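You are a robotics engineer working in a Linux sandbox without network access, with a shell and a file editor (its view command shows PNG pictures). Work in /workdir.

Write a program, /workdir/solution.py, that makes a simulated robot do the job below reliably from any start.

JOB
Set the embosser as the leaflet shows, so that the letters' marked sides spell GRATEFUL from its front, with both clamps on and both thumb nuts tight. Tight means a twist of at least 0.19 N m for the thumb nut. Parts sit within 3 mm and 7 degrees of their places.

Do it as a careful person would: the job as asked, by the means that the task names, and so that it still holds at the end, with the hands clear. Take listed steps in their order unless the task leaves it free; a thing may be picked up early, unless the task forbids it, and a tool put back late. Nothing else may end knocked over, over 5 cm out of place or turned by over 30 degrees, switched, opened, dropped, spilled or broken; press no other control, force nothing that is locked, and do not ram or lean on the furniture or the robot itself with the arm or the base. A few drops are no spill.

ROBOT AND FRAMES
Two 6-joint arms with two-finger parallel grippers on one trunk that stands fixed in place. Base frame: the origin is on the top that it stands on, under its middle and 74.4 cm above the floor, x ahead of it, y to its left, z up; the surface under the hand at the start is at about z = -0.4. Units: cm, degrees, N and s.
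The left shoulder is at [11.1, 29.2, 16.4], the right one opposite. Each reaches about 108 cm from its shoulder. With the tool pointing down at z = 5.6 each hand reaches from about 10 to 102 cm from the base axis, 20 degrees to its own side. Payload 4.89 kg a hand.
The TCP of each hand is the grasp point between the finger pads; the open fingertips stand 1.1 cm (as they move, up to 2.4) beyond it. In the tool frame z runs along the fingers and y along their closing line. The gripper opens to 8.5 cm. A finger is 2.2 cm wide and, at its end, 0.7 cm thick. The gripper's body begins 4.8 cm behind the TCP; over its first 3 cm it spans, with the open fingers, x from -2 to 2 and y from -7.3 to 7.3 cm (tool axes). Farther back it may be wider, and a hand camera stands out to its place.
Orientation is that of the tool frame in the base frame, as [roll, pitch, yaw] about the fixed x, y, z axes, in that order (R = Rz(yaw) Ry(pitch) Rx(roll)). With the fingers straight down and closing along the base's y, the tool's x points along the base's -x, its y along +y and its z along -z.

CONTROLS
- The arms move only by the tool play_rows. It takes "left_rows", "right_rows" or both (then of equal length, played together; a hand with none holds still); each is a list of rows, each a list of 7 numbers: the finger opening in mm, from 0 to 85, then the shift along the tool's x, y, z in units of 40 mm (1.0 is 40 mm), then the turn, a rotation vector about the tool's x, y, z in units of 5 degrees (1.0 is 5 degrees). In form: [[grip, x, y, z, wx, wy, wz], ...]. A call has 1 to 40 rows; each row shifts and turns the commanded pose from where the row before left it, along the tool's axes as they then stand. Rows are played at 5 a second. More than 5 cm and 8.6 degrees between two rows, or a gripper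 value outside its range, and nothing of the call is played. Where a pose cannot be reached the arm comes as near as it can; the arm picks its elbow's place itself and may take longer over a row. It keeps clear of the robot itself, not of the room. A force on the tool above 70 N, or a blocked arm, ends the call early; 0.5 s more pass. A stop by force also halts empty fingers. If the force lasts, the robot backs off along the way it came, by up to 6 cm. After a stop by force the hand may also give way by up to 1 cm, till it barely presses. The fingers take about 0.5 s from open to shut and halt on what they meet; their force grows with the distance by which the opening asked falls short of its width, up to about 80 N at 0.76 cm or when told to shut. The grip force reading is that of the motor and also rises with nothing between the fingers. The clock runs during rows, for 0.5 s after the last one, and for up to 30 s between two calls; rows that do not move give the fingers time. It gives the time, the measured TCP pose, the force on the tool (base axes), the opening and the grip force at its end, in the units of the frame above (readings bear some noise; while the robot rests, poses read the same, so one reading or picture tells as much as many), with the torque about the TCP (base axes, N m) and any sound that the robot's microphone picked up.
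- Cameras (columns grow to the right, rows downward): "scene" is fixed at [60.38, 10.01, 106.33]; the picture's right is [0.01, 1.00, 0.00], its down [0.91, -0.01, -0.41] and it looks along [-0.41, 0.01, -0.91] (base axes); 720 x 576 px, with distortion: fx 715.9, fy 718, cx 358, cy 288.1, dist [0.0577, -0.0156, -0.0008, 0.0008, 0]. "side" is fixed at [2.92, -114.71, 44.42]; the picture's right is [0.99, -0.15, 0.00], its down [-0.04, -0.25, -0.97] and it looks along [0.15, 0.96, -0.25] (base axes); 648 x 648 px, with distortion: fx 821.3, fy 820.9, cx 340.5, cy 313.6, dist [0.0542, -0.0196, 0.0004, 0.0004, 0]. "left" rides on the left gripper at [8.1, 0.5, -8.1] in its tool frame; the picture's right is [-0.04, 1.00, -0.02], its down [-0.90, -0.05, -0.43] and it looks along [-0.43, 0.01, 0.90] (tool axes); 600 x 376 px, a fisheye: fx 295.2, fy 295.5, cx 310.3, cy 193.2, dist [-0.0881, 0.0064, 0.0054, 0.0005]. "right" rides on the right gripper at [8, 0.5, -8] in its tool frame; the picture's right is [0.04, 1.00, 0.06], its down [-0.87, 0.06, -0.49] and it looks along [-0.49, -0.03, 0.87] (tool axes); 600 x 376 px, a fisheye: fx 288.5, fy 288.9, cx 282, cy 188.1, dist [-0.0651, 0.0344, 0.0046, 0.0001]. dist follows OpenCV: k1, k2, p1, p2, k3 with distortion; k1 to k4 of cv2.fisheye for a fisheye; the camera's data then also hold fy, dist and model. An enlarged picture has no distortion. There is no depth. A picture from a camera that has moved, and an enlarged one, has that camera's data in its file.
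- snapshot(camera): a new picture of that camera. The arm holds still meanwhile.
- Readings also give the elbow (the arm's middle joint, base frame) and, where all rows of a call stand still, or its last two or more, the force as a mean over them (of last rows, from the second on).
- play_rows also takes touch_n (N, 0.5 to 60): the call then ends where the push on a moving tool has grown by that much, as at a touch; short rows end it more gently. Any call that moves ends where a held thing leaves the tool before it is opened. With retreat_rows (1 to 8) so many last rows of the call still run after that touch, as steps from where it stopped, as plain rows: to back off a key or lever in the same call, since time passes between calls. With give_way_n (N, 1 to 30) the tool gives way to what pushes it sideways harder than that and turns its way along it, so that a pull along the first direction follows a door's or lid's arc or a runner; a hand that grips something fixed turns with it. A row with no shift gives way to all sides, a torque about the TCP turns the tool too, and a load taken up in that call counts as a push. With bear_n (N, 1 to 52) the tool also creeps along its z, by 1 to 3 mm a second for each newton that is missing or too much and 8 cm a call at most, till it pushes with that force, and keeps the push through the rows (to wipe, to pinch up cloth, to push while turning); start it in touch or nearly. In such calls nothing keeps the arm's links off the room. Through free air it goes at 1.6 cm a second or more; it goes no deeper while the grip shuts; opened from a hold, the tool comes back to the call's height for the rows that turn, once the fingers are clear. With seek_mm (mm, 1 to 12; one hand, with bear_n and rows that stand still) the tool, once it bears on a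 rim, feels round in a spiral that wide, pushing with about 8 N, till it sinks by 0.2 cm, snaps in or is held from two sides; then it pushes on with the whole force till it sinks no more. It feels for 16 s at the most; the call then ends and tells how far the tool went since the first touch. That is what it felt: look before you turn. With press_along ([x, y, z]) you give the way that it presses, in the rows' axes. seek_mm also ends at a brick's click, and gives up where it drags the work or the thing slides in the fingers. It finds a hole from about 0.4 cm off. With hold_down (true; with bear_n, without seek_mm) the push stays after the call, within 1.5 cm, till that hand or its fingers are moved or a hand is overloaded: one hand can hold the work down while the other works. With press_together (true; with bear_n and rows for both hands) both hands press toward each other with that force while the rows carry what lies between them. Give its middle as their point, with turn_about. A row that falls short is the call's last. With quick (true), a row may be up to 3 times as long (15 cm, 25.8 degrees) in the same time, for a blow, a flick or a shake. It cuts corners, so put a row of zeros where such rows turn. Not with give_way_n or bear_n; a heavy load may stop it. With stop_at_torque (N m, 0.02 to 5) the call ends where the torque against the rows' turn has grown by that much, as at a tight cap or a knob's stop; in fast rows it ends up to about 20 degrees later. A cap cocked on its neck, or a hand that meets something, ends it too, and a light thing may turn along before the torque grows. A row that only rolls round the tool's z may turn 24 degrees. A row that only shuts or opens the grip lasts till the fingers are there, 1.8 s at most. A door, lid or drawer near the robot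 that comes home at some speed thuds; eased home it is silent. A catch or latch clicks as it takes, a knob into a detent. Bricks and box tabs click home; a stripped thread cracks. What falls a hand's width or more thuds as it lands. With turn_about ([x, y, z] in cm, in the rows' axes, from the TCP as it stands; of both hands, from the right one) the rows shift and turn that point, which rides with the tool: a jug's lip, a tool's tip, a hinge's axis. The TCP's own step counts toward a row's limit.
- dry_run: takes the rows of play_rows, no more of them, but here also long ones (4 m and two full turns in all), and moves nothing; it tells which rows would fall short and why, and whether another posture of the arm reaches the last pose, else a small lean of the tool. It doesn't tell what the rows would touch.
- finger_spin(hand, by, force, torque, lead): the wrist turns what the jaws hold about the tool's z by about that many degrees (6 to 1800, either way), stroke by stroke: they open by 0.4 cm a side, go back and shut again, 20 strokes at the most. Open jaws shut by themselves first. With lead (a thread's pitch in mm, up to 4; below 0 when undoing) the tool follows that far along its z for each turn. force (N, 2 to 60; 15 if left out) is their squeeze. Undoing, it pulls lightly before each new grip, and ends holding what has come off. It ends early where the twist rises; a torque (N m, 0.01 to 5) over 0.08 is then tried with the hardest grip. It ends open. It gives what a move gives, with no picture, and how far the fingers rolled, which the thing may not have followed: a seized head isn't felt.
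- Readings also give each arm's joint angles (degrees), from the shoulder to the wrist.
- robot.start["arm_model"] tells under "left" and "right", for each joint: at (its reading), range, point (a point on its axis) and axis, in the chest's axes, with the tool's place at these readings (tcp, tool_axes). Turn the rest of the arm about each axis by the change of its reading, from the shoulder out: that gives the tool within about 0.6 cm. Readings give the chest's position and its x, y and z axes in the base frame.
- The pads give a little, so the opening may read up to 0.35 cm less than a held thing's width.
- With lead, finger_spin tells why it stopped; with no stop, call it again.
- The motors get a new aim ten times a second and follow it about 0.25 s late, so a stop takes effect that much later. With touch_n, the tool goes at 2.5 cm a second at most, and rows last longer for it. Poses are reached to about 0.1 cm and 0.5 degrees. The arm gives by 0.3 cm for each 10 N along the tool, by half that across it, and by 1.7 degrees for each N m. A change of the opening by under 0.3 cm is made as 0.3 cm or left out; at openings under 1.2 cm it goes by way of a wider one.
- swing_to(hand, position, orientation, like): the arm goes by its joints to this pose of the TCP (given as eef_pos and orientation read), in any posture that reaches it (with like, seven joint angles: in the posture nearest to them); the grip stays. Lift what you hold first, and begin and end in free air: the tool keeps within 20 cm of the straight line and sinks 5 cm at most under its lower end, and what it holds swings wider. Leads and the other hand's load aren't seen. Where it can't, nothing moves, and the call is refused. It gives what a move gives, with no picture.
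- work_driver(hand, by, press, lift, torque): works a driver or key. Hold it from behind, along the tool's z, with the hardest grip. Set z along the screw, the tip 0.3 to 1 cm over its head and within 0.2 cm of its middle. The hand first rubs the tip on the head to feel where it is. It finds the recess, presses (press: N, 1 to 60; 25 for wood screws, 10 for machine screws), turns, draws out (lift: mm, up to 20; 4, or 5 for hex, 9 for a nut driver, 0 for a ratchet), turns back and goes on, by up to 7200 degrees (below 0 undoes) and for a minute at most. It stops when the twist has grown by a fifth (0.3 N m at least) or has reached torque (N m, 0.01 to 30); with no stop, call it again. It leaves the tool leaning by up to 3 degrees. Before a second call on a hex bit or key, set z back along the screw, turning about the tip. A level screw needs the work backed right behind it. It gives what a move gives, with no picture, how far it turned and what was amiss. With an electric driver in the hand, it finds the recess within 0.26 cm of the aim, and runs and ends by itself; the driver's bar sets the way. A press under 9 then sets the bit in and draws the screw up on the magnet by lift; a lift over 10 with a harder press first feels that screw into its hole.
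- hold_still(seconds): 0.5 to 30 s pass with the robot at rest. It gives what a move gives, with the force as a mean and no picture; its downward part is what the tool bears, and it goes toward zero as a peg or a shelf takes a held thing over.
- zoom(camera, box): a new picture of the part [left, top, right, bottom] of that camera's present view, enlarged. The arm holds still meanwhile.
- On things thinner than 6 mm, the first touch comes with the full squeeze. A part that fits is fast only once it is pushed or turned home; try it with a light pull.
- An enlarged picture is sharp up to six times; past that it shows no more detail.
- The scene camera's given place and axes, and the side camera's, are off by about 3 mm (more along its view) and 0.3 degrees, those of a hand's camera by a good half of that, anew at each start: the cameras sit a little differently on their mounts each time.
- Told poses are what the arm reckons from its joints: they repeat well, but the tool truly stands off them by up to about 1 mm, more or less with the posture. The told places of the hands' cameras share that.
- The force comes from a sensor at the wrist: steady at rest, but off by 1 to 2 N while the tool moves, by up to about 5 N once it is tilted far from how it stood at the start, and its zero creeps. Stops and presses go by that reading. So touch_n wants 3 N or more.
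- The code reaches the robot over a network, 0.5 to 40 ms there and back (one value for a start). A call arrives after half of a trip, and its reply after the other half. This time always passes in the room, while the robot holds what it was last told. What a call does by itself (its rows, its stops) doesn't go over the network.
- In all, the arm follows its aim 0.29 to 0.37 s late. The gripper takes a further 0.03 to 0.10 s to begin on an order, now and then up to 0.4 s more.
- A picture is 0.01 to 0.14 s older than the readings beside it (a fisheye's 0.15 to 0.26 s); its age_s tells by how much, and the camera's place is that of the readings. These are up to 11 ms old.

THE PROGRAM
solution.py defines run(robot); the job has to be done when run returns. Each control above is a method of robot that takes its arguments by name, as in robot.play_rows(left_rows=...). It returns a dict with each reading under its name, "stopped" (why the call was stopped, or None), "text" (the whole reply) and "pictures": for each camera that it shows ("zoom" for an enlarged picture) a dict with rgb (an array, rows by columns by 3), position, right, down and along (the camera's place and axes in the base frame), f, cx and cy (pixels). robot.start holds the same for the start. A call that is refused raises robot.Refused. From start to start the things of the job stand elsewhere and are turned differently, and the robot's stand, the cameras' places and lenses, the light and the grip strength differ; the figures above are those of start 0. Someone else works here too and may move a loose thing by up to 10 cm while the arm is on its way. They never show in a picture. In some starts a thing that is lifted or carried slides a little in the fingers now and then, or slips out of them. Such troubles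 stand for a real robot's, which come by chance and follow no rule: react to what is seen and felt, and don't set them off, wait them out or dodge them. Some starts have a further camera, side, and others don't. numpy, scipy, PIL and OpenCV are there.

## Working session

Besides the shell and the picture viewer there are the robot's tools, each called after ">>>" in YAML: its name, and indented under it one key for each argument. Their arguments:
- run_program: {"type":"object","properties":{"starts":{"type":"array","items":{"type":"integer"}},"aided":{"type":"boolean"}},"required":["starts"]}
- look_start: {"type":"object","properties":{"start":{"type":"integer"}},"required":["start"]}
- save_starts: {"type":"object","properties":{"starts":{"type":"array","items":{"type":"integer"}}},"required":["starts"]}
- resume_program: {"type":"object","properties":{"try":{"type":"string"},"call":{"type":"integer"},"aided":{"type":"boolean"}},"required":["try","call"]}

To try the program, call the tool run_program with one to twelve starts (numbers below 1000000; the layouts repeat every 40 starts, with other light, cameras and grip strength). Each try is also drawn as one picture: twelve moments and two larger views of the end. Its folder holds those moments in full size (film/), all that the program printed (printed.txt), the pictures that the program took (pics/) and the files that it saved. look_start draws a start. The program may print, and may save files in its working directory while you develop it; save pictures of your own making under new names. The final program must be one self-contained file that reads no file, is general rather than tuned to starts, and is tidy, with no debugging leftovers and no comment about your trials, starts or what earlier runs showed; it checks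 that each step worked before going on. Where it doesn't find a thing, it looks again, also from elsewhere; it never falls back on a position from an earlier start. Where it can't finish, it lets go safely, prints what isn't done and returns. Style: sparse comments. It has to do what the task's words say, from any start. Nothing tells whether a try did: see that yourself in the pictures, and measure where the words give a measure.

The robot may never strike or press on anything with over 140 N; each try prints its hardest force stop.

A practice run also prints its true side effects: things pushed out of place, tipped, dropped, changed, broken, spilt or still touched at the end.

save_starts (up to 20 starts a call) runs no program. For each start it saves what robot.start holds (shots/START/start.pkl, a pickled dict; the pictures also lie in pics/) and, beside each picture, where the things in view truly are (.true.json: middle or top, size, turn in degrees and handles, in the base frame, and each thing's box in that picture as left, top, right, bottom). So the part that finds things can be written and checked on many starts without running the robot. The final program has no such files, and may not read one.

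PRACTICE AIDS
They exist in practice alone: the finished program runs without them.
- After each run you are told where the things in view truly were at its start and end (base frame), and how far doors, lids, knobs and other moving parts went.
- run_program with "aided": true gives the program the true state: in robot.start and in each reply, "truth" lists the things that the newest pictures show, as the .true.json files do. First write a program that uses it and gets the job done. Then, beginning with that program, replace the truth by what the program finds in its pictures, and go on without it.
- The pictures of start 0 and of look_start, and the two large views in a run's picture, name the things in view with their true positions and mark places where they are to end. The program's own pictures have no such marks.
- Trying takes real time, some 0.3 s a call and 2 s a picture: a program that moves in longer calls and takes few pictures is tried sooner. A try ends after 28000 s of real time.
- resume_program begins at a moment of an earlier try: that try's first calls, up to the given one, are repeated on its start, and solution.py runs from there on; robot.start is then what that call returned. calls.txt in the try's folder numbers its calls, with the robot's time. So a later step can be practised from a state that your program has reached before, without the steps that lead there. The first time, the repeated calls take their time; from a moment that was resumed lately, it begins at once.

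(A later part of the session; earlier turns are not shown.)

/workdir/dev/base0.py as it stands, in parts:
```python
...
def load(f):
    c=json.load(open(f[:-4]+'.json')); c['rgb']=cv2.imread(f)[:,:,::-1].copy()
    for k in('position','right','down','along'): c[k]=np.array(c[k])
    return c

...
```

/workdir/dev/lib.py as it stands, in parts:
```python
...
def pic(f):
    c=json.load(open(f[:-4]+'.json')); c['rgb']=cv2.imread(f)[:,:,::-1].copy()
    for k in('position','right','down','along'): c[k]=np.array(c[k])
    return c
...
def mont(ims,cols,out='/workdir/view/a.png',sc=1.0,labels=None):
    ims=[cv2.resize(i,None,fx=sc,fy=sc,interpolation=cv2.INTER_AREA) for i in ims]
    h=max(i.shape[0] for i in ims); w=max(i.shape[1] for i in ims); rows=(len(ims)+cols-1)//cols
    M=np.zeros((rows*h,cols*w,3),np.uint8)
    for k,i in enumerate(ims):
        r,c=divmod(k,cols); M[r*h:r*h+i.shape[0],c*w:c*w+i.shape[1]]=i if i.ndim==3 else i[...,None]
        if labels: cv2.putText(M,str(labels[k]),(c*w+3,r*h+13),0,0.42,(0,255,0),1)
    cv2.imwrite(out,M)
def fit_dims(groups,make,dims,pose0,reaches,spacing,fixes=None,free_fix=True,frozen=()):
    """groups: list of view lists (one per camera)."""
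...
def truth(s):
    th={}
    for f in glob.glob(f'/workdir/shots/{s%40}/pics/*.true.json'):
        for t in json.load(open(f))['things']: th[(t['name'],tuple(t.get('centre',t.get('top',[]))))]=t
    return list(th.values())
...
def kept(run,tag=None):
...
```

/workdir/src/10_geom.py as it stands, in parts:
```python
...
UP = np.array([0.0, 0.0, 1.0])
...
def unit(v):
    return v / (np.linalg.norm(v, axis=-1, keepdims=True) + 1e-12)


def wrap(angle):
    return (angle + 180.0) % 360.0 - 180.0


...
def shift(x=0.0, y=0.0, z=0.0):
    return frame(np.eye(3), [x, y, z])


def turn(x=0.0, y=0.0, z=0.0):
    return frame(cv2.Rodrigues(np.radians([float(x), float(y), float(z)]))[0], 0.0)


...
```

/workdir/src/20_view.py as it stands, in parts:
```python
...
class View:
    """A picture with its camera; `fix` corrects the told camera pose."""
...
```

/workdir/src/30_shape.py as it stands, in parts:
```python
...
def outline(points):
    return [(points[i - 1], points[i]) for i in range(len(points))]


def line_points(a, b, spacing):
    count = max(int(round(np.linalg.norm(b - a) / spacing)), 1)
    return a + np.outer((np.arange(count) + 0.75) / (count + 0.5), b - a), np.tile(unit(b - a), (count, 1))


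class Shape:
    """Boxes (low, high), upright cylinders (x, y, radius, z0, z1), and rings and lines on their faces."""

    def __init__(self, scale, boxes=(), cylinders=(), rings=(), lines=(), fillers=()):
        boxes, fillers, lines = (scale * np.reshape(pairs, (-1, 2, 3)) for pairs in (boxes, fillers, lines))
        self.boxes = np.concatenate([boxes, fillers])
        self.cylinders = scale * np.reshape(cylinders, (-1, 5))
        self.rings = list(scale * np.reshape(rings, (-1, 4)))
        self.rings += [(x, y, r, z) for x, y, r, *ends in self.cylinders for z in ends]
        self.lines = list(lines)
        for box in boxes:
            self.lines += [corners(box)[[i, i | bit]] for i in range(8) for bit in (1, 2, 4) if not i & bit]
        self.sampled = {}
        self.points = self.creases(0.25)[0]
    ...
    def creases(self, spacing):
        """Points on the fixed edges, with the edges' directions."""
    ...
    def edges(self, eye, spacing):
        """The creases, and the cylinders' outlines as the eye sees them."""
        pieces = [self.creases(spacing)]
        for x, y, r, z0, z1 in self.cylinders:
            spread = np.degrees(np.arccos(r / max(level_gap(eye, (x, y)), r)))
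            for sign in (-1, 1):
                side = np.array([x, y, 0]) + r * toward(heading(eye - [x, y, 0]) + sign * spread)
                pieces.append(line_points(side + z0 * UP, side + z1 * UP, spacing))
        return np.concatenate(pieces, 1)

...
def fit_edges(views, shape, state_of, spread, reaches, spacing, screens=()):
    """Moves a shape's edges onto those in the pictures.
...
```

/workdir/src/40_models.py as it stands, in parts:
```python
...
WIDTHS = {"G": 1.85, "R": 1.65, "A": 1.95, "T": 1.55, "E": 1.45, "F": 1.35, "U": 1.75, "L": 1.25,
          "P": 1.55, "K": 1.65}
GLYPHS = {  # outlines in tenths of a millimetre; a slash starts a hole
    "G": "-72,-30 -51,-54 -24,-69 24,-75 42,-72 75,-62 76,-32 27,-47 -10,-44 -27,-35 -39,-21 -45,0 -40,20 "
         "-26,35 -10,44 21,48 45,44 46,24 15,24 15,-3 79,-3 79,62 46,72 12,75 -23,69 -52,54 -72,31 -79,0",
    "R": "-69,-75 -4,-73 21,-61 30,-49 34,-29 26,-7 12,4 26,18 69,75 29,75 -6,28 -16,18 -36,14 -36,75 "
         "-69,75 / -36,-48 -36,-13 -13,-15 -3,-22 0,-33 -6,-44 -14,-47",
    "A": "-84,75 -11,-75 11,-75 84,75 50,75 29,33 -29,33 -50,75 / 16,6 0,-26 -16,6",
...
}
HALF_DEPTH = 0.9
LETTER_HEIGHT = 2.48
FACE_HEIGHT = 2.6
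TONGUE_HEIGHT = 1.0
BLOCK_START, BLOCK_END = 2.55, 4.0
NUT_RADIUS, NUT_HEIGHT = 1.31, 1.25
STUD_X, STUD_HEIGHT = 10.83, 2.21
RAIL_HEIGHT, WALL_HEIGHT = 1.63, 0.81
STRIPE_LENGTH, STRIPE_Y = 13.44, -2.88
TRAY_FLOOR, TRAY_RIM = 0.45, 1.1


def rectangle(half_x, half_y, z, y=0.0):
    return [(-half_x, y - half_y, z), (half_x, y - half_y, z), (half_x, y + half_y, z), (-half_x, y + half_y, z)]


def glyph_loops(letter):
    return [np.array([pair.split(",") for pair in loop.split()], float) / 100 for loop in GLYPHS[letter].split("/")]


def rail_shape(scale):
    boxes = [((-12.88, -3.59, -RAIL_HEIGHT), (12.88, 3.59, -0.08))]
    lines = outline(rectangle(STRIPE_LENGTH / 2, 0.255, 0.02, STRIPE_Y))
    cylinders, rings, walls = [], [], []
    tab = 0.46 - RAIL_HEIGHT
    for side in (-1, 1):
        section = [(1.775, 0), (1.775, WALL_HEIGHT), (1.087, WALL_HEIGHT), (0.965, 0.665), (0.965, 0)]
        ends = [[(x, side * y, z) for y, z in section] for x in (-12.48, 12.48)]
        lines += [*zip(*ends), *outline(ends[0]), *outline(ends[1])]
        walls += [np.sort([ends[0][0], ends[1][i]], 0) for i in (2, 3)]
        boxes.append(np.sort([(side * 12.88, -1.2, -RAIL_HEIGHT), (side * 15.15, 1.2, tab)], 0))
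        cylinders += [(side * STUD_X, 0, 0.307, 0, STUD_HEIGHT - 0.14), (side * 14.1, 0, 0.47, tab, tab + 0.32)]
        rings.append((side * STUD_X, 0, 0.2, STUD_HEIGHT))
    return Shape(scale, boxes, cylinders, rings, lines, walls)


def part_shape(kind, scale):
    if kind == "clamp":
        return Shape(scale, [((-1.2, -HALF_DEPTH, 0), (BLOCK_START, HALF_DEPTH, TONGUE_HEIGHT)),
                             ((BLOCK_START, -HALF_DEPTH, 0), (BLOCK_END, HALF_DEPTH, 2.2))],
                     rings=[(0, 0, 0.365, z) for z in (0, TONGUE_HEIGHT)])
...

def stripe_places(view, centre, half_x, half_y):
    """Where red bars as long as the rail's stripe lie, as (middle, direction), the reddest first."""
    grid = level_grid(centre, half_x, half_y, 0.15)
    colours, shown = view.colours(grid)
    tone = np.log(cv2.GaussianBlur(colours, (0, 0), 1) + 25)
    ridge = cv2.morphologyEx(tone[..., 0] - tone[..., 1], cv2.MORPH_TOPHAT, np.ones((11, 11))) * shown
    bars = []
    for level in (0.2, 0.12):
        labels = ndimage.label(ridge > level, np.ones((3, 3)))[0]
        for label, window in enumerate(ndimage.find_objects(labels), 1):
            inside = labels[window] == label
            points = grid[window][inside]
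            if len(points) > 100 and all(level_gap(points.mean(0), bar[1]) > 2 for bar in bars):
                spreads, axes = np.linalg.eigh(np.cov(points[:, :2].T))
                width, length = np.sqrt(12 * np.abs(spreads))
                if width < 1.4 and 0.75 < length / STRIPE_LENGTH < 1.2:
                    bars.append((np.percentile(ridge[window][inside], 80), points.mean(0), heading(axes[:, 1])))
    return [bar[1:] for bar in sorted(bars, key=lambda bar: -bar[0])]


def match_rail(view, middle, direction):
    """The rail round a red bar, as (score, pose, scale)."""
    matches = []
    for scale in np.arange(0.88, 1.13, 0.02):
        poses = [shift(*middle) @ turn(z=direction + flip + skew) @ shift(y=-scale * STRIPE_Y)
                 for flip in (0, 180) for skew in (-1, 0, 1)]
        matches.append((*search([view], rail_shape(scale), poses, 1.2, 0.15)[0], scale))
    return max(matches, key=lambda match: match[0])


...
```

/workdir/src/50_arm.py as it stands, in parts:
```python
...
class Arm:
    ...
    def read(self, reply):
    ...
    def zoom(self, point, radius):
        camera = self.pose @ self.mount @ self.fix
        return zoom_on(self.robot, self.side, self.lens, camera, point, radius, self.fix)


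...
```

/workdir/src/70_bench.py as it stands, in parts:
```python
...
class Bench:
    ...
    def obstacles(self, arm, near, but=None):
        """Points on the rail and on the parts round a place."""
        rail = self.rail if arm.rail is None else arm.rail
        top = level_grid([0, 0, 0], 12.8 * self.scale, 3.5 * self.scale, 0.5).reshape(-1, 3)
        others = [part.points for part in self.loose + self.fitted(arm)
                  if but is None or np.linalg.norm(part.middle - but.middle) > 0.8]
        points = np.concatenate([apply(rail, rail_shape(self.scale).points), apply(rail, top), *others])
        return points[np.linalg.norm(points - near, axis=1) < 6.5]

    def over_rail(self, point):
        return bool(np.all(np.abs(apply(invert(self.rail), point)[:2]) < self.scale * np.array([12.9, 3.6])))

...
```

```bash
cd /workdir && cat > /tmp/v1.py <<'E'
exec(open('/workdir/dev/lib.py').read())
K=kept(15,'close held seat')
print([(k['tag'],k['kind'],k['view'].rgb.shape) for k in K])
sel=[k for k in K if k['kind'] in('clamp','G','T')]
mont([k['view'].rgb[:,:,::-1] for k in sel],5,sc=0.5,labels=[k['tag'] for k in sel])
E
python3 /tmp/v1.py; cat dev/nominal.py; python3 -c "
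import numpy as np;print(np.round(np.load('/workdir/dev/scales2.npy'),3))"; tail -c 3000 runs/015_start7/printed.txt | tr -s ' '; ls runs/015_start7
```

```text
[('close', 'clamp', (600, 600, 3)), ('held', 'clamp', (600, 600, 3)), ('held', 'clamp', (600, 600, 3)), ('seat', 'clamp', (600, 600, 3)), ('close', 'G', (600, 600, 3)), ('held', 'G', (600, 600, 3)), ('held', 'G', (600, 600, 3)), ('held', 'G', (600, 600, 3)), ('seat', 'G', (600, 600, 3)), ('close', 'R', (600, 600, 3)), ('held', 'R', (600, 600, 3)), ('held', 'R', (600, 600, 3)), ('held', 'R', (600, 600, 3)), ('seat', 'R', (600, 600, 3)), ('close', 'A', (600, 600, 3)), ('held', 'A', (600, 600, 3)), ('held', 'A', (600, 600, 3)), ('held', 'A', (600, 600, 3)), ('seat', 'A', (600, 600, 3)), ('close', 'T', (600, 600, 3)), ('held', 'T', (600, 600, 3)), ('held', 'T', (600, 600, 3)), ('held', 'T', (600, 600, 3)), ('seat', 'T', (600, 600, 3))]
from lib import *
rows=[]
for s in range(40):
    th={}
    for f in glob.glob(f'shots/{s}/pics/*.true.json'):
        for t in json.load(open(f))['things']: th[t['name']]=t
    rows.append([th[f'letter {c} stamp']['size'][0] for c in 'grateful']+th['letter g stamp']['size'][1:]+th['end clamp']['size']+th['thumb nut']['size'][1:])
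M=np.array(rows); d=M.mean(0)
for i in range(50):
    s=M@d/(d@d); d=s@M/(s@s)
from scipy.optimize import least_squares
r=least_squares(lambda x:np.r_[(np.maximum(np.abs(np.outer(x[:40],x[40:])-M)-.046,0)).ravel(),(x[48]-1.8)*10,.002*(x[:40]-s)],np.r_[s,d])
print(np.round(r.x[:40],3)); print(dict(zip(list('GRATEFUL')+['d','h','cl','cw','ch','nd','nh'],np.round(r.x[40:],3).tolist())),r.cost, r.x[40:48].sum())
np.save('dev/scales.npy',r.x[:40])
out=pickle.load(open('dev/letters.pkl','rb')); fix=shift(.205,-.145,-.045)@turn(.07,.05,-.25); G={}
for c,(d,p,fs) in out.items():
    v=View(pic(fs[0]),fix); st=.005
    im=v.colours(apply(p,level_grid([0,0,d['h']+.19],1.1,1.1,st)))[0].mean(2)
    g=level_grid([0,0,0],1.1,1.1,st); m=(np.abs(g[...,0])<d['w']-.05)&(np.abs(g[...,1])<.88)
    thr=(np.percentile(im[m],90)+np.percentile(im[m],15))/2
    b=cv2.morphologyEx(((im>thr)).astype(np.uint8),cv2.MORPH_OPEN,np.ones((25,25),np.uint8)); 
    lab,n=ndimage.label((im>thr)&m); k=np.bincount(lab[(b>0)&(lab>0)]).argmax()
    cs,_=cv2.findContours((lab==k).astype(np.uint8),cv2.RETR_LIST,cv2.CHAIN_APPROX_NONE)
    P=[(cv2.approxPolyDP(x,4,True)[:,0,::-1]*st-1.1)/1.04 for x in cs if len(x)>60][::-1]
    lo,hi=P[0].min(0),P[0].max(0); P=[q-(lo+hi)/2 for q in P]
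    print(c,np.round((lo+hi)/2,3),np.round(hi-lo,3),round(2*d['w']/1.04-(hi-lo)[0],3))
    G[c]=[np.round(q*100).astype(int).tolist() for q in P]
for c in G: print(c,' / '.join(' '.join(f'{x},{y}' for x,y in q) for q in G[c]))
[1.035 1.06  1.048 1.018 1.022 0.976 0.923 1.072 1.071 0.946 1.012 1.049
 0.976 1.012 0.938 0.991 1.035 0.923 1.072 1.002 1.072 0.932 1.035 1.035
 0.976 0.923 0.983 1.048 0.991 0.958 1.06  0.991 0.958 0.958 0.958 1.035
 0.958 0.958 1.002 1.012]
 to take the part for the letter T
letter T: there is no way to take the part for the letter T
letter T: there is no way to take the part for the letter T
letter T: there is no way to take the part for the letter T
Stopped: the letter T failed too often
Not done: letter T, letter E, letter F, letter U, letter L, right clamp, left thumb nut, right thumb nut
 MISSING ['letter T', 'letter E', 'letter F', 'letter U', 'letter L', 'right clamp', 'left thumb nut', 'right thumb nut'] troubles 8 cpu 100
calls.txt
film
film.png
kept.pkl
pics
printed.txt
solution.py
```

View /workdir/view/a.png

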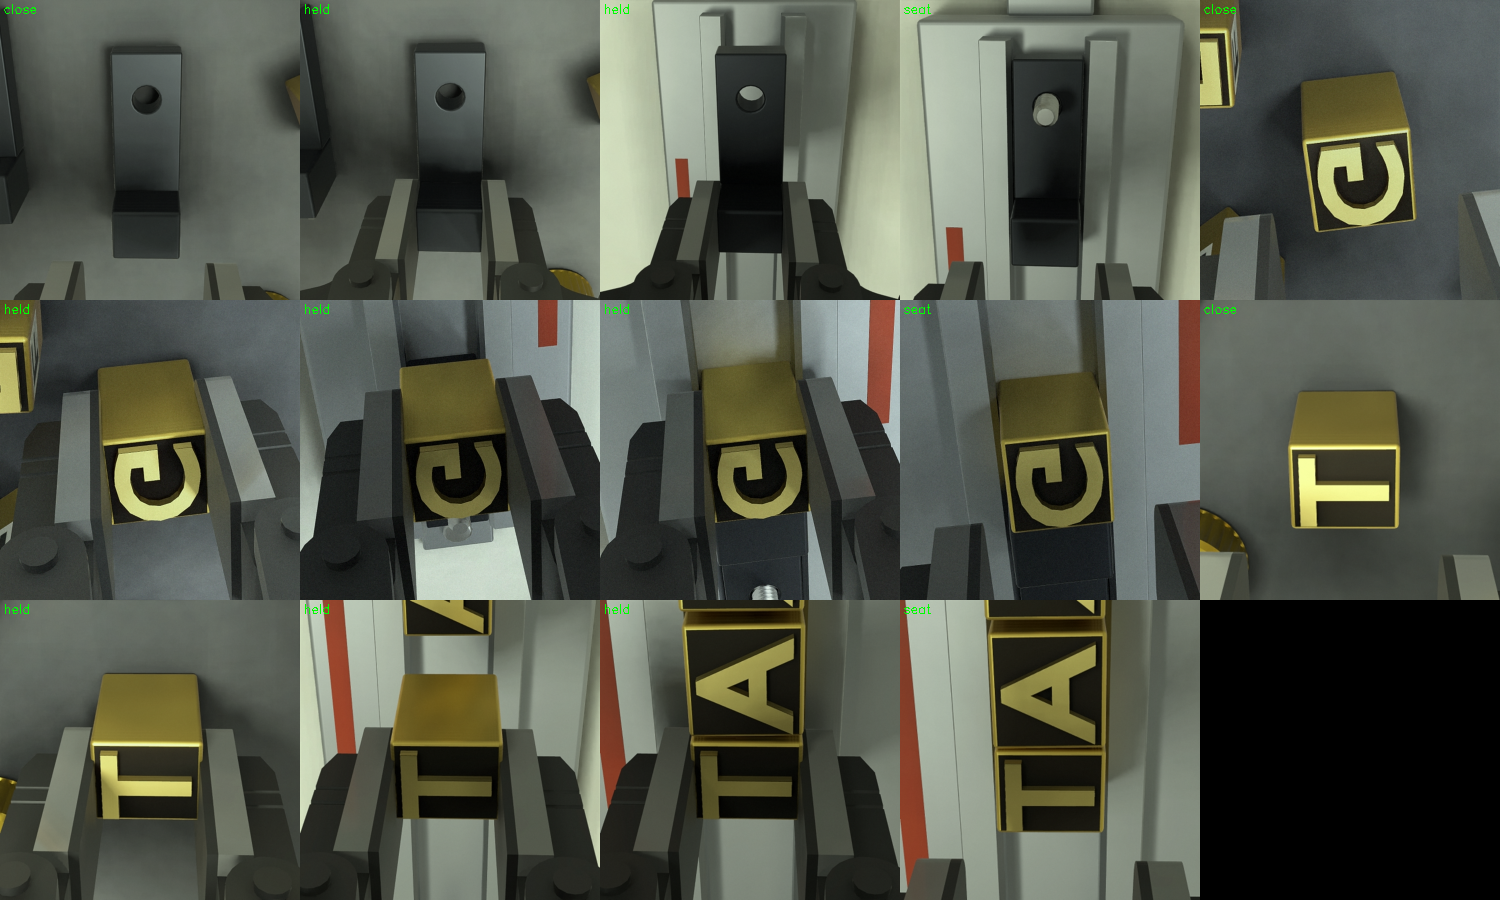

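```bash
cd /workdir && cat dev/partdims.py; python3 - <<'E'
import pickle,numpy as np
out=pickle.load(open('/workdir/dev/letters.pkl','rb'))
for c,(d,p,fs) in out.items(): print(c,{k:round(float(v),3) for k,v in d.items()},np.round(p[:3,3],2),[f[-30:] for f in fs])
E
python3 - <<'E'
exec(open('/workdir/dev/lib.py').read())
for t in truth(7): print(t['name'],{k:v for k,v in t.items() if k not in('name','box')})
E
```

```text
from lib import *
fix=shift(.205,-.145,-.045)@turn(.07,.05,-.25)
fs=sorted(glob.glob('runs/008_start7/pics/*zoom.png')); items=[eval(l[5:]) for l in open('runs/008_start7/printed.txt') if l.startswith('ITEM')]
def ml(d):
    d=type('D',(),d); c=[(-d.w+d.b,-d.d+d.b,d.h),(d.w-d.b,-d.d+d.b,d.h),(d.w-d.b,d.d-d.b,d.h),(-d.w+d.b,d.d-d.b,d.h)]
    return Shape(boxes=[((-d.w,-d.d,0),(d.w,d.d,d.h-.025))],lines=[(c[i],c[i-1]) for i in range(4)])
def mc(d):
    d=type('D',(),d)
    return Shape(boxes=[((-d.a,-d.w,0),(d.b,d.w,d.t)),((d.b,-d.w2,0),(d.c,d.w2,d.h))],rings=[(0,0,d.r,d.t)])
def mn(d):
    d=type('D',(),d)
    return Shape(cylinders=[(0,0,d.R,d.z0,d.z1)],rings=[(0,0,d.r,d.h),(0,0,d.r2,d.h)])
Wd=dict(g=1.9,r=1.7,a=2.0,t=1.6,e=1.5,f=1.4,u=1.8,l=1.3,p=1.6,k=1.7)
ims=[];gl=[];k=0;out={}
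for name,c,yaw,n in items:
    V=[View(pic(f),fix) for f in fs[k:k+n]]; k+=n
    p=shift(c[0],c[1],0.03)@turn(z=yaw); fr=[]
    if 'letter' in name: mk,d=ml,dict(w=Wd[name[7]]/2,d=.935,b=.065,h=2.6 if name[7] not in 'kp' else 2.45)
    elif 'clamp' in name: mk,d=mc,dict(a=1.25,w=.93,w2=.93,b=2.6,c=4.15,t=1.0,h=2.3,r=.38); p=p@shift(x=-1.45)
    else: mk,d,fr=mn,dict(R=1.35,z0=.1,z1=1.2,h=1.3,r=.35,r2=1.24),['h']
    (p,_,_),s=fit_edges(V,mk(d),lambda x:(shift(*x[:3])@p@turn(z=x[3]),1.0,None),[.2,.2,.1,3],[.25,.2,.15,.1],.08)
    print(name,c,end=' '); d,s=fit_dims([V],mk,d,p,[.07,.05,.05,.04,.04,.03,.03,.03],.04,fixes=[fix],free_fix=False,frozen=fr); p=s[0][0]
    ims.append(draw(V[-1],mk(d),p,.1))
    if 'letter' in name:
        out[name[7].upper()]=(d,p,fs[k-n:k])
        if n==3:
            zs=np.arange(0,.25,.01); cc=[np.corrcoef(*[v.colours(apply(p,level_grid([0,0,d['h']+z],d['w']-.15,.75,.02)))[0].mean(2).ravel() for v in V[1:]])[0,1] for z in zs]; print('   relief',zs[np.argmax(cc)])
        gl.append(V[0].colours(apply(p,level_grid([0,0,d['h']+.11],1.1,1.1,.012)))[0].astype(np.uint8).transpose(1,0,2)[:,:,::-1])
pickle.dump(out,open('dev/letters.pkl','wb'))
mont([cv2.resize(i,(366,366)) for i in (ims[3],ims[7],ims[9],ims[10],ims[11])]+[np.hstack(gl[i:i+2]) for i in range(0,10,2)],5)
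L {'w': 0.672, 'd': 0.932, 'b': 0.081, 'h': 2.608} [27.76 41.16 -0.11] ['s/008_start7/pics/008_zoom.png', 's/008_start7/pics/011_zoom.png']
K {'w': 0.848, 'd': 0.935, 'b': 0.074, 'h': 2.46} [24.88 37.35 -0.08] ['s/008_start7/pics/016_zoom.png']
U {'w': 0.914, 'd': 0.94, 'b': 0.082, 'h': 2.599} [31.97 36.28 -0.12] ['s/008_start7/pics/021_zoom.png', 's/008_start7/pics/025_zoom.png', 's/008_start7/pics/029_zoom.png']
E {'w': 0.735, 'd': 0.918, 'b': 0.048, 'h': 2.707} [36.09 34.65 -0.2 ] ['s/008_start7/pics/032_zoom.png', 's/008_start7/pics/036_zoom.png', 's/008_start7/pics/040_zoom.png']
A {'w': 0.989, 'd': 0.927, 'b': 0.047, 'h': 2.604} [ 2.008e+01  3.336e+01 -2.000e-02] ['s/008_start7/pics/043_zoom.png']
R {'w': 0.852, 'd': 0.926, 'b': 0.077, 'h': 2.613} [27.23 33.23 -0.05] ['s/008_start7/pics/049_zoom.png', 's/008_start7/pics/052_zoom.png', 's/008_start7/pics/056_zoom.png']
P {'w': 0.783, 'd': 0.94, 'b': 0.092, 'h': 2.437} [31.86 30.49 -0.06] ['s/008_start7/pics/059_zoom.png', 's/008_start7/pics/063_zoom.png', 's/008_start7/pics/067_zoom.png']
G {'w': 0.953, 'd': 0.931, 'b': 0.044, 'h': 2.661} [24.47 29.85 -0.13] ['s/008_start7/pics/070_zoom.png', 's/008_start7/pics/074_zoom.png', 's/008_start7/pics/078_zoom.png']
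F {'w': 0.71, 'd': 0.94, 'b': 0.069, 'h': 2.625} [27.66 27.62 -0.04] ['s/008_start7/pics/081_zoom.png', 's/008_start7/pics/085_zoom.png', 's/008_start7/pics/089_zoom.png']
T {'w': 0.83, 'd': 0.947, 'b': 0.082, 'h': 2.585} [ 23.68 -27.45  -0.08] ['s/008_start7/pics/124_zoom.png', 's/008_start7/pics/127_zoom.png', 's/008_start7/pics/131_zoom.png']
letter g stamp {'centre': [24.5, 29.9, 1.4], 'size': [2.0, 1.9, 2.8], 'yaw': -84.0, 'tilt': 0, 'foot_top_z': [0.0, 2.8]}
letter r stamp {'centre': [27.2, 33.2, 1.4], 'size': [1.8, 1.9, 2.8], 'yaw': 38.0, 'tilt': 0, 'foot_top_z': [0.0, 2.8]}
letter a stamp {'centre': [20.1, 33.4, 1.4], 'size': [2.1, 1.9, 2.8], 'yaw': 157.0, 'tilt': 0, 'foot_top_z': [0.0, 2.8]}
letter t stamp {'centre': [23.7, -27.4, 1.3], 'size': [1.7, 1.9, 2.8], 'yaw': -53.0, 'tilt': 0, 'foot_top_z': [-0.1, 2.7]}
letter e stamp {'centre': [36.1, 34.7, 1.4], 'size': [1.6, 1.9, 2.8], 'yaw': 41.0, 'tilt': 0, 'foot_top_z': [0.0, 2.8]}
letter f stamp {'centre': [27.6, 27.6, 1.4], 'size': [1.5, 1.9, 2.8], 'yaw': -89.0, 'tilt': 0, 'foot_top_z': [0.0, 2.8]}
letter u stamp {'centre': [31.9, 36.3, 1.4], 'size': [1.9, 1.9, 2.8], 'yaw': 17.0, 'tilt': 0, 'foot_top_z': [0.0, 2.8]}
letter l stamp {'centre': [27.7, 41.2, 1.4], 'size': [1.3, 1.9, 2.8], 'yaw': -3.0, 'tilt': 0, 'foot_top_z': [0.0, 2.8]}
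end clamp {'centre': [28.4, -24.9, 1.1], 'size': [5.6, 1.9, 2.4], 'yaw': 103.0, 'tilt': 0, 'foot_top_z': [-0.1, 2.3]}
end clamp {'centre': [33.3, -24.9, 1.1], 'size': [5.6, 1.9, 2.4], 'yaw': 104.0, 'tilt': 0, 'foot_top_z': [-0.1, 2.3]}
thumb nut {'centre': [23.1, -19.2, 0.6], 'size': [2.8, 2.8, 1.3], 'yaw': 142.0, 'tilt': 0, 'foot_top_z': [-0.1, 1.3]}
thumb nut {'centre': [22.8, -32.1, 0.6], 'size': [2.8, 2.8, 1.3], 'yaw': -165.0, 'tilt': 0, 'foot_top_z': [-0.1, 1.3]}
leaflet {'centre': [58.1, -3.5, 12.6], 'size': [41.5, 19.0, 26.2], 'yaw': -86.0, 'tilt': 0, 'foot_top_z': [-0.5, 25.7]}
bead jar {'centre': [64.0, -37.2, 4.6], 'size': [6.2, 6.2, 10.2], 'yaw': 150.0, 'tilt': 0, 'foot_top_z': [-0.5, 9.7]}
letter p stamp {'centre': [31.8, 30.5, 1.3], 'size': [1.6, 1.9, 2.7], 'yaw': -135.0, 'tilt': 0, 'foot_top_z': [0.0, 2.6]}
clamp tray {'centre': [28.5, -25.8, 0.0], 'size': [19.5, 18.5, 1.1], 'yaw': -88.0, 'tilt': 0, 'foot_top_z': [-0.5, 0.6]}
```

```bash
cd /workdir && python3 - <<'E'
import re
p='src/40_models.py'; s=open(p).read()
a=s.index('HALF_DEPTH = 0.9'); b=s.index('def stripe_places')
s=s[:a]+'''HALF_DEPTH = 0.9
LETTER_HEIGHT = 2.4
FACE_HEIGHT = 2.6
TONGUE_HEIGHT = 1.0
BLOCK_START, BLOCK_END, BLOCK_HEIGHT = 2.5, 4.0, 2.2
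NUT_RADIUS, NUT_HEIGHT = 1.27, 1.25
STUD_X, STUD_HEIGHT = 10.505, 2.145
RAIL_HEIGHT, WALL_HEIGHT = 1.58, 0.786
RAIL_HALF = np.array([12.5, 3.48])
STRIPE_LENGTH, STRIPE_Y = 13.04, -2.794
TRAY_FLOOR, TRAY_RIM = 0.45, 1.1


def rectangle(half_x, half_y, z, y=0.0):
    return [(-half_x, y - half_y, z), (half_x, y - half_y, z), (half_x, y + half_y, z), (-half_x, y + half_y, z)]


def glyph_loops(letter):
    return [np.array([pair.split(",") for pair in loop.split()], float) / 100 for loop in GLYPHS[letter].split("/")]


def rail_shape(scale):
    boxes = [((*-RAIL_HALF, -RAIL_HEIGHT), (*RAIL_HALF, -0.08))]
    lines = outline(rectangle(STRIPE_LENGTH / 2, 0.247, 0.02, STRIPE_Y))
    cylinders, rings, walls = [], [], []
    tab = 0.446 - RAIL_HEIGHT
    for side in (-1, 1):
        section = [(1.722, 0), (1.722, WALL_HEIGHT), (1.055, WALL_HEIGHT), (0.936, 0.645), (0.936, 0)]
        ends = [[(x, side * y, z) for y, z in section] for x in (-12.11, 12.11)]
        lines += [*zip(*ends), *outline(ends[0]), *outline(ends[1])]
        walls += [np.sort([ends[0][0], ends[1][i]], 0) for i in (2, 3)]
        boxes.append(np.sort([(side * 12.5, -1.165, -RAIL_HEIGHT), (side * 14.7, 1.165, tab)], 0))
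        cylinders += [(side * STUD_X, 0, 0.298, 0, STUD_HEIGHT - 0.135), (side * 13.68, 0, 0.456, tab, tab + 0.31)]
        rings.append((side * STUD_X, 0, 0.195, STUD_HEIGHT))
    return Shape(scale, boxes, cylinders, rings, lines, walls)


def part_shape(kind, scale):
    if kind == "clamp":
        return Shape(scale, [((-1.2, -HALF_DEPTH, 0), (BLOCK_START, HALF_DEPTH, TONGUE_HEIGHT)),
                             ((BLOCK_START, -HALF_DEPTH, 0), (BLOCK_END, HALF_DEPTH, BLOCK_HEIGHT))],
                     rings=[(0, 0, 0.35, z) for z in (0, TONGUE_HEIGHT)])
    if kind == "nut":
        return Shape(scale, cylinders=[(0, 0, NUT_RADIUS, 0.11, NUT_HEIGHT - 0.11)],
                     rings=[(0, 0, r, z) for r in (0.325, NUT_RADIUS - 0.1) for z in (0, NUT_HEIGHT)])
    half = WIDTHS[kind] / 2
    lines = outline(rectangle(half - 0.1, HALF_DEPTH - 0.1, LETTER_HEIGHT + 0.02))
    for loop in glyph_loops(kind):
        lines += outline([(x, y, FACE_HEIGHT) for x, y in loop])
    return Shape(scale, [((-half, -HALF_DEPTH, 0), (half, HALF_DEPTH, LETTER_HEIGHT))], lines=lines)


'''+s[b:]
s=s.replace('np.arange(0.88, 1.13, 0.02)','np.arange(0.88, 1.15, 0.02)')
open(p,'w').write(s)
p='src/70_bench.py'; s=open(p).read()
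s=s.replace('12.8 * self.scale, 3.5 * self.scale, 0.5','*self.scale * RAIL_HALF, 0.5').replace('self.scale * np.array([12.9, 3.6])','self.scale * RAIL_HALF')
open(p,'w').write(s)
E
cat > /tmp/v2.py <<'E'
exec(open('/workdir/dev/lib.py').read())
K=kept(15,'close')
mont([cv2.resize(k['view'].rgb[100:500,100:500,::-1],None,fx=2,fy=2,interpolation=cv2.INTER_CUBIC) for k in K if k['kind'] in 'RT'],2)
E
python3 /tmp/v2.py
```

```text
(no output)
```

View /workdir/view/a.png

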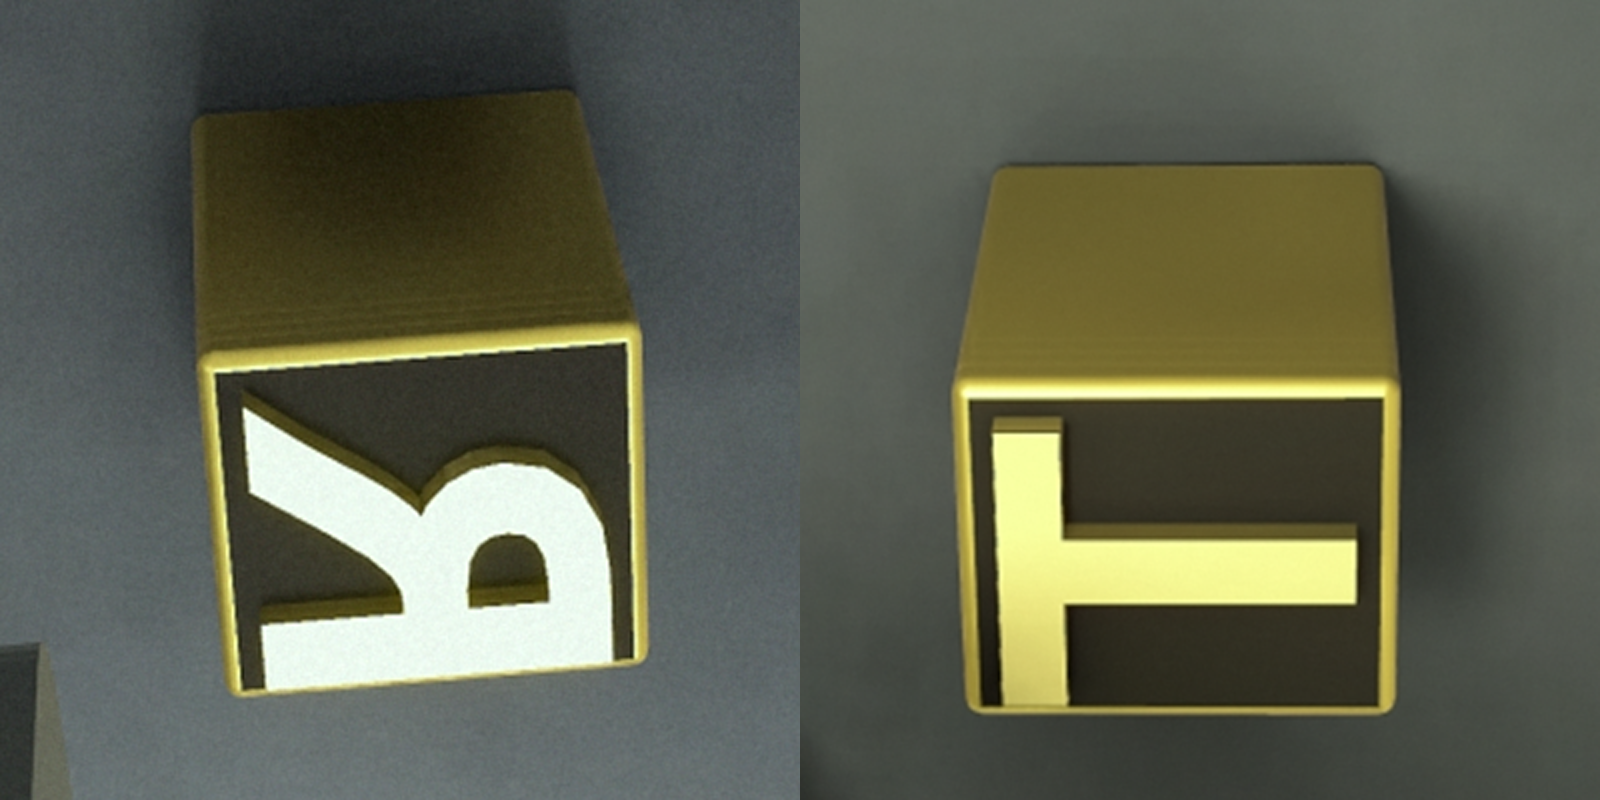

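```bash
cd /workdir && cat > /tmp/g.py <<'E'
exec(open('/workdir/dev/lib.py').read())
import textwrap
txt='GLYPHS = {  # outlines in tenths of a millimetre, with the metal on their left; a slash starts a hole\n'
for c in GLYPHS:
    L=[]
    for i,l in enumerate(glyph_loops(c)):
        area=np.sum(l[:,0]*np.roll(l[:,1],-1)-l[:,1]*np.roll(l[:,0],-1))
        if (area>0)!=(i==0): l=l[::-1]
        L.append(' '.join(f'{x},{y}' for x,y in np.rint(l*97.2).astype(int)))
    w=textwrap.wrap(' / '.join(L),98)
    txt+=f'    "{c}": "'+' "\n         "'.join(w)+'",\n'
txt+='}\n'
p='/workdir/src/40_models.py'; s=open(p).read()
s=s[:s.index('GLYPHS = {')]+txt+s[s.index('HALF_DEPTH = 0.9'):]
s=s.replace('''    lines = outline(rectangle(half - 0.1, HALF_DEPTH - 0.1, LETTER_HEIGHT + 0.02))
    for loop in glyph_loops(kind):
        lines += outline([(x, y, FACE_HEIGHT) for x, y in loop])
    return Shape(scale, [((-half, -HALF_DEPTH, 0), (half, HALF_DEPTH, LETTER_HEIGHT))], lines=lines)
''','''    relief = [line for loop in glyph_loops(kind) for line in outline([(x, y, FACE_HEIGHT) for x, y in loop])]
    return Shape(scale, [((0.02 - half, 0.02 - HALF_DEPTH, 0.02), (half - 0.02, HALF_DEPTH - 0.02, LETTER_HEIGHT))],
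                 lines=outline(rectangle(half - 0.065, HALF_DEPTH - 0.065, LETTER_HEIGHT + 0.03)), relief=relief)
''')
open(p,'w').write(s)
p='/workdir/src/30_shape.py'; s=open(p).read()
s=s.replace('''    """Boxes (low, high), upright cylinders (x, y, radius, z0, z1), and rings and lines on their faces."""

    def __init__(self, scale, boxes=(), cylinders=(), rings=(), lines=(), fillers=()):
        boxes, fillers, lines = (scale * np.reshape(pairs, (-1, 2, 3)) for pairs in (boxes, fillers, lines))
''','''    """Boxes (low, high), upright cylinders (x, y, radius, z0, z1), and rings, lines and relief on their faces."""

    def __init__(self, scale, boxes=(), cylinders=(), rings=(), lines=(), fillers=(), relief=()):
        boxes, fillers, lines, relief = (scale * np.reshape(pairs, (-1, 2, 3))
                                         for pairs in (boxes, fillers, lines, relief))
        self.relief = relief
''')
s=s.replace('''        """The creases, and the cylinders' outlines as the eye sees them."""
        pieces = [self.creases(spacing)]
''','''        """The creases, the cylinders' outlines, and the relief's edges except where their flank shows."""
        pieces = [self.creases(spacing)]
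        starts, ends = self.relief[:, 0], self.relief[:, 1]
        facing = (np.cross(unit(ends - starts), UP) * unit(eye - starts)).sum(1)
        pieces += [line_points(a, b, spacing) for a, b in self.relief[facing < 0.12]]
''')
open(p,'w').write(s)
print(txt)
E
python3 /tmp/g.py
cat > dev/partdims2.py <<'E'
exec(open('/workdir/dev/lib.py').read())
S=1.072
for k in kept(15,'cal'): print(k['side'],k['rail'][:3,3],k['scale'])
def ml(kind):
    def f(d):
        d=type('D',(),d); h=WIDTHS[kind]/2
        lines=outline(rectangle(h-d.bx,.9-d.by,d.hi))
        for l in glyph_loops(kind): lines+=outline([(x*d.gx+d.ox,y*d.gy+d.oy,2.6) for x,y in l])
        return Shape(S,[((d.rx-h,d.ry-.9,.02),(h-d.rx,.9-d.ry,d.hi-.03))],lines=lines)
    return f
fix=shift(.205,-.145,-.045)@turn(.07,.05,-.25)
fs=sorted(glob.glob('runs/008_start7/pics/*zoom.png')); items=[eval(l[5:]) for l in open('runs/008_start7/printed.txt') if l.startswith('ITEM')]
def mc(d):
    d=type('D',(),d)
    return Shape(S,boxes=[((-d.a,-d.w,0),(d.b,d.w,d.t)),((d.b,-d.w2,0),(d.c,d.w2,d.h))],rings=[(0,0,d.r,d.t)])
def mn(d):
    d=type('D',(),d)
    return Shape(S,cylinders=[(0,0,d.R,d.z0,d.z1)],rings=[(0,0,d.r,d.h),(0,0,d.r2,d.h)])
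k=0
for name,c,yaw,n in items:
    V=[View(pic(f),fix) for f in fs[k:k+n]]; k+=n
    if n<2: continue
    p=shift(c[0],c[1],-0.05)@turn(z=yaw); fr=[]
    if 'letter' in name: mk,d=ml(name[7].upper()),dict(bx=.065,by=.065,hi=2.44,gx=1,gy=1,ox=0,oy=0,rx=.02,ry=.02)
    elif 'clamp' in name: mk,d=mc,dict(a=1.2,w=.9,w2=.9,b=2.5,c=4.0,t=1.0,h=2.2,r=.35); p=p@shift(x=-1.5)
    else: mk,d,fr=mn,dict(R=1.27,z0=.1,z1=1.15,h=1.25,r=.33,r2=1.17),['h']
    (p,_,_),s=fit_edges(V,mk(d),lambda x:(shift(*x[:3])@p@turn(z=x[3]),1.0,None),[.2,.2,.1,3],[.25,.2,.15,.1],.08)
    print(name,c,end=' '); d,s=fit_dims([V],mk,d,p,[.07,.05,.05,.04,.04,.03,.03,.03],.04,fixes=[fix],free_fix=False,frozen=fr)
E
python3 dev/partdims2.py
```

```text
GLYPHS = {  # outlines in tenths of a millimetre, with the metal on their left; a slash starts a hole
    "G": "-70,-29 -50,-52 -23,-67 23,-73 41,-70 73,-60 74,-31 26,-46 -10,-43 -26,-34 -38,-20 -44,0 -39,19 "
         "-25,34 -10,43 20,47 44,43 45,23 15,23 15,-3 77,-3 77,60 45,70 12,73 -22,67 -51,52 -70,30 -77,0",
    "R": "-67,-73 -4,-71 20,-59 29,-48 33,-28 25,-7 12,4 25,17 67,73 28,73 -6,27 -16,17 -35,14 -35,73 -67,73 "
         "/ -35,-47 -35,-13 -13,-15 -3,-21 0,-32 -6,-43 -14,-46",
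    "A": "-82,73 -11,-73 11,-73 82,73 49,73 28,32 -28,32 -49,73 / 16,6 0,-25 -16,6",
    "T": "-62,-73 62,-73 62,-46 15,-46 15,73 -15,73 -15,-46 -62,-46",
    "E": "-55,-73 54,-73 54,-46 -21,-46 -21,-14 51,-14 51,13 -21,13 -21,46 55,46 55,73 -55,73",
    "F": "52,-73 52,-46 -16,-46 -16,-17 52,-17 52,10 -16,10 -16,73 -52,73 -52,-73",
    "U": "-73,-73 -40,-73 -39,27 -25,41 0,47 25,41 39,27 40,-73 73,-73 73,15 68,39 53,58 29,69 0,73 -29,69 "
         "-53,58 -68,39 -73,15",
    "L": "-48,-73 -18,-73 -18,46 48,46 48,73 -48,73",
    "P": "25,-70 45,-60 56,-47 60,-31 56,-12 45,1 24,11 -24,14 -24,73 -60,73 -60,-73 0,-73 / -24,-46 -24,-13 "
         "8,-14 21,-23 22,-36 12,-45",
    "K": "-64,-67 -37,-67 -37,-17 14,-67 50,-67 -12,-3 64,67 24,67 -37,12 -37,67 -64,67",
}

left [34.20808235  3.22877005  1.26507954] 1.0394684953718902
right [34.25140267  3.25706695  1.15726836] 1.0394684953718902
letter l stamp [27.7, 41.2, 1.4] share 0.92 {'bx': 0.071, 'by': 0.07, 'hi': 2.443, 'gx': 1.016, 'gy': 1.002, 'ox': 0.011, 'oy': -0.003, 'rx': -0.001, 'ry': -0.007}
[27.758 41.119 -0.126] -2.58 fix [ 0.205 -0.145 -0.045] [ 0.07  0.05 -0.25]
letter u stamp [31.9, 36.3, 1.4] share 0.72 {'bx': 0.046, 'by': 0.071, 'hi': 2.444, 'gx': 1.001, 'gy': 1.0, 'ox': -0.021, 'oy': 0.001, 'rx': 0.019, 'ry': 0.001}
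[31.972 36.284 -0.072] 16.86 fix [ 0.205 -0.145 -0.045] [ 0.07  0.05 -0.25]
letter e stamp [36.1, 34.7, 1.4] share 0.62 {'bx': 0.058, 'by': 0.068, 'hi': 2.451, 'gx': 0.971, 'gy': 1.001, 'ox': 0.002, 'oy': 0.001, 'rx': 0.02, 'ry': 0.004}
[36.081 34.609 -0.143] 41.2 fix [ 0.205 -0.145 -0.045] [ 0.07  0.05 -0.25]
letter r stamp [27.2, 33.2, 1.4] share 0.72 {'bx': 0.033, 'by': 0.071, 'hi': 2.452, 'gx': 1.018, 'gy': 1.006, 'ox': -0.036, 'oy': 0.001, 'rx': 0.033, 'ry': 0.001}
[27.254 33.205 -0.087] 38.27 fix [ 0.205 -0.145 -0.045] [ 0.07  0.05 -0.25]
letter p stamp [31.8, 30.5, 1.3] share 0.69 {'bx': 0.073, 'by': 0.067, 'hi': 2.338, 'gx': 1.017, 'gy': 1.009, 'ox': 0.01, 'oy': -0.003, 'rx': 0.034, 'ry': 0.0}
[31.836 30.514 -0.151] -134.58 fix [ 0.205 -0.145 -0.045] [ 0.07  0.05 -0.25]
letter g stamp [24.5, 29.9, 1.4] share 0.78 {'bx': 0.074, 'by': 0.037, 'hi': 2.435, 'gx': 1.011, 'gy': 1.008, 'ox': -0.002, 'oy': -0.035, 'rx': 0.002, 'ry': 0.034}
[24.474 29.844 -0.054] -83.83 fix [ 0.205 -0.145 -0.045] [ 0.07  0.05 -0.25]
letter f stamp [27.6, 27.6, 1.4] share 0.73 {'bx': 0.074, 'by': 0.051, 'hi': 2.462, 'gx': 1.007, 'gy': 0.992, 'ox': 0.002, 'oy': -0.033, 'rx': 0.013, 'ry': 0.02}
[27.66  27.617 -0.051] -89.32 fix [ 0.205 -0.145 -0.045] [ 0.07  0.05 -0.25]
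thumb nut [23.1, -19.2, 0.6] share 0.69 {'R': 1.308, 'z0': 0.077, 'z1': 1.131, 'h': 1.25, 'r': 0.328, 'r2': 1.208}
[ 23.048 -19.193  -0.128] 142.0 fix [ 0.205 -0.145 -0.045] [ 0.07  0.05 -0.25]
end clamp [28.4, -24.9, 1.1] share 0.63 {'a': 1.187, 'w': 0.876, 'w2': 0.878, 'b': 2.497, 'c': 3.971, 't': 1.043, 'h': 2.251, 'r': 0.361}
[ 28.708 -26.384  -0.175] 102.98 fix [ 0.205 -0.145 -0.045] [ 0.07  0.05 -0.25]
end clamp [33.3, -24.9, 1.1] share 0.66 {'a': 1.172, 'w': 0.882, 'w2': 0.868, 'b': 2.518, 'c': 3.986, 't': 1.072, 'h': 2.221, 'r': 0.353}
[ 33.626 -26.38   -0.128] 104.19 fix [ 0.205 -0.145 -0.045] [ 0.07  0.05 -0.25]
letter t stamp [23.7, -27.4, 1.3] share 0.79 {'bx': 0.069, 'by': 0.056, 'hi': 2.441, 'gx': 1.01, 'gy': 1.003, 'ox': -0.002, 'oy': -0.013, 'rx': 0.0, 'ry': 0.02}
[ 23.678 -27.455  -0.095] -52.72 fix [ 0.205 -0.145 -0.045] [ 0.07  0.05 -0.25]
thumb nut [22.8, -32.1, 0.6] share 0.51 {'R': 1.269, 'z0': -0.016, 'z1': 1.059, 'h': 1.25, 'r': 0.328, 'r2': 1.196}
[ 22.743 -32.133  -0.043] -165.0 fix [ 0.205 -0.145 -0.045] [ 0.07  0.05 -0.25]
```

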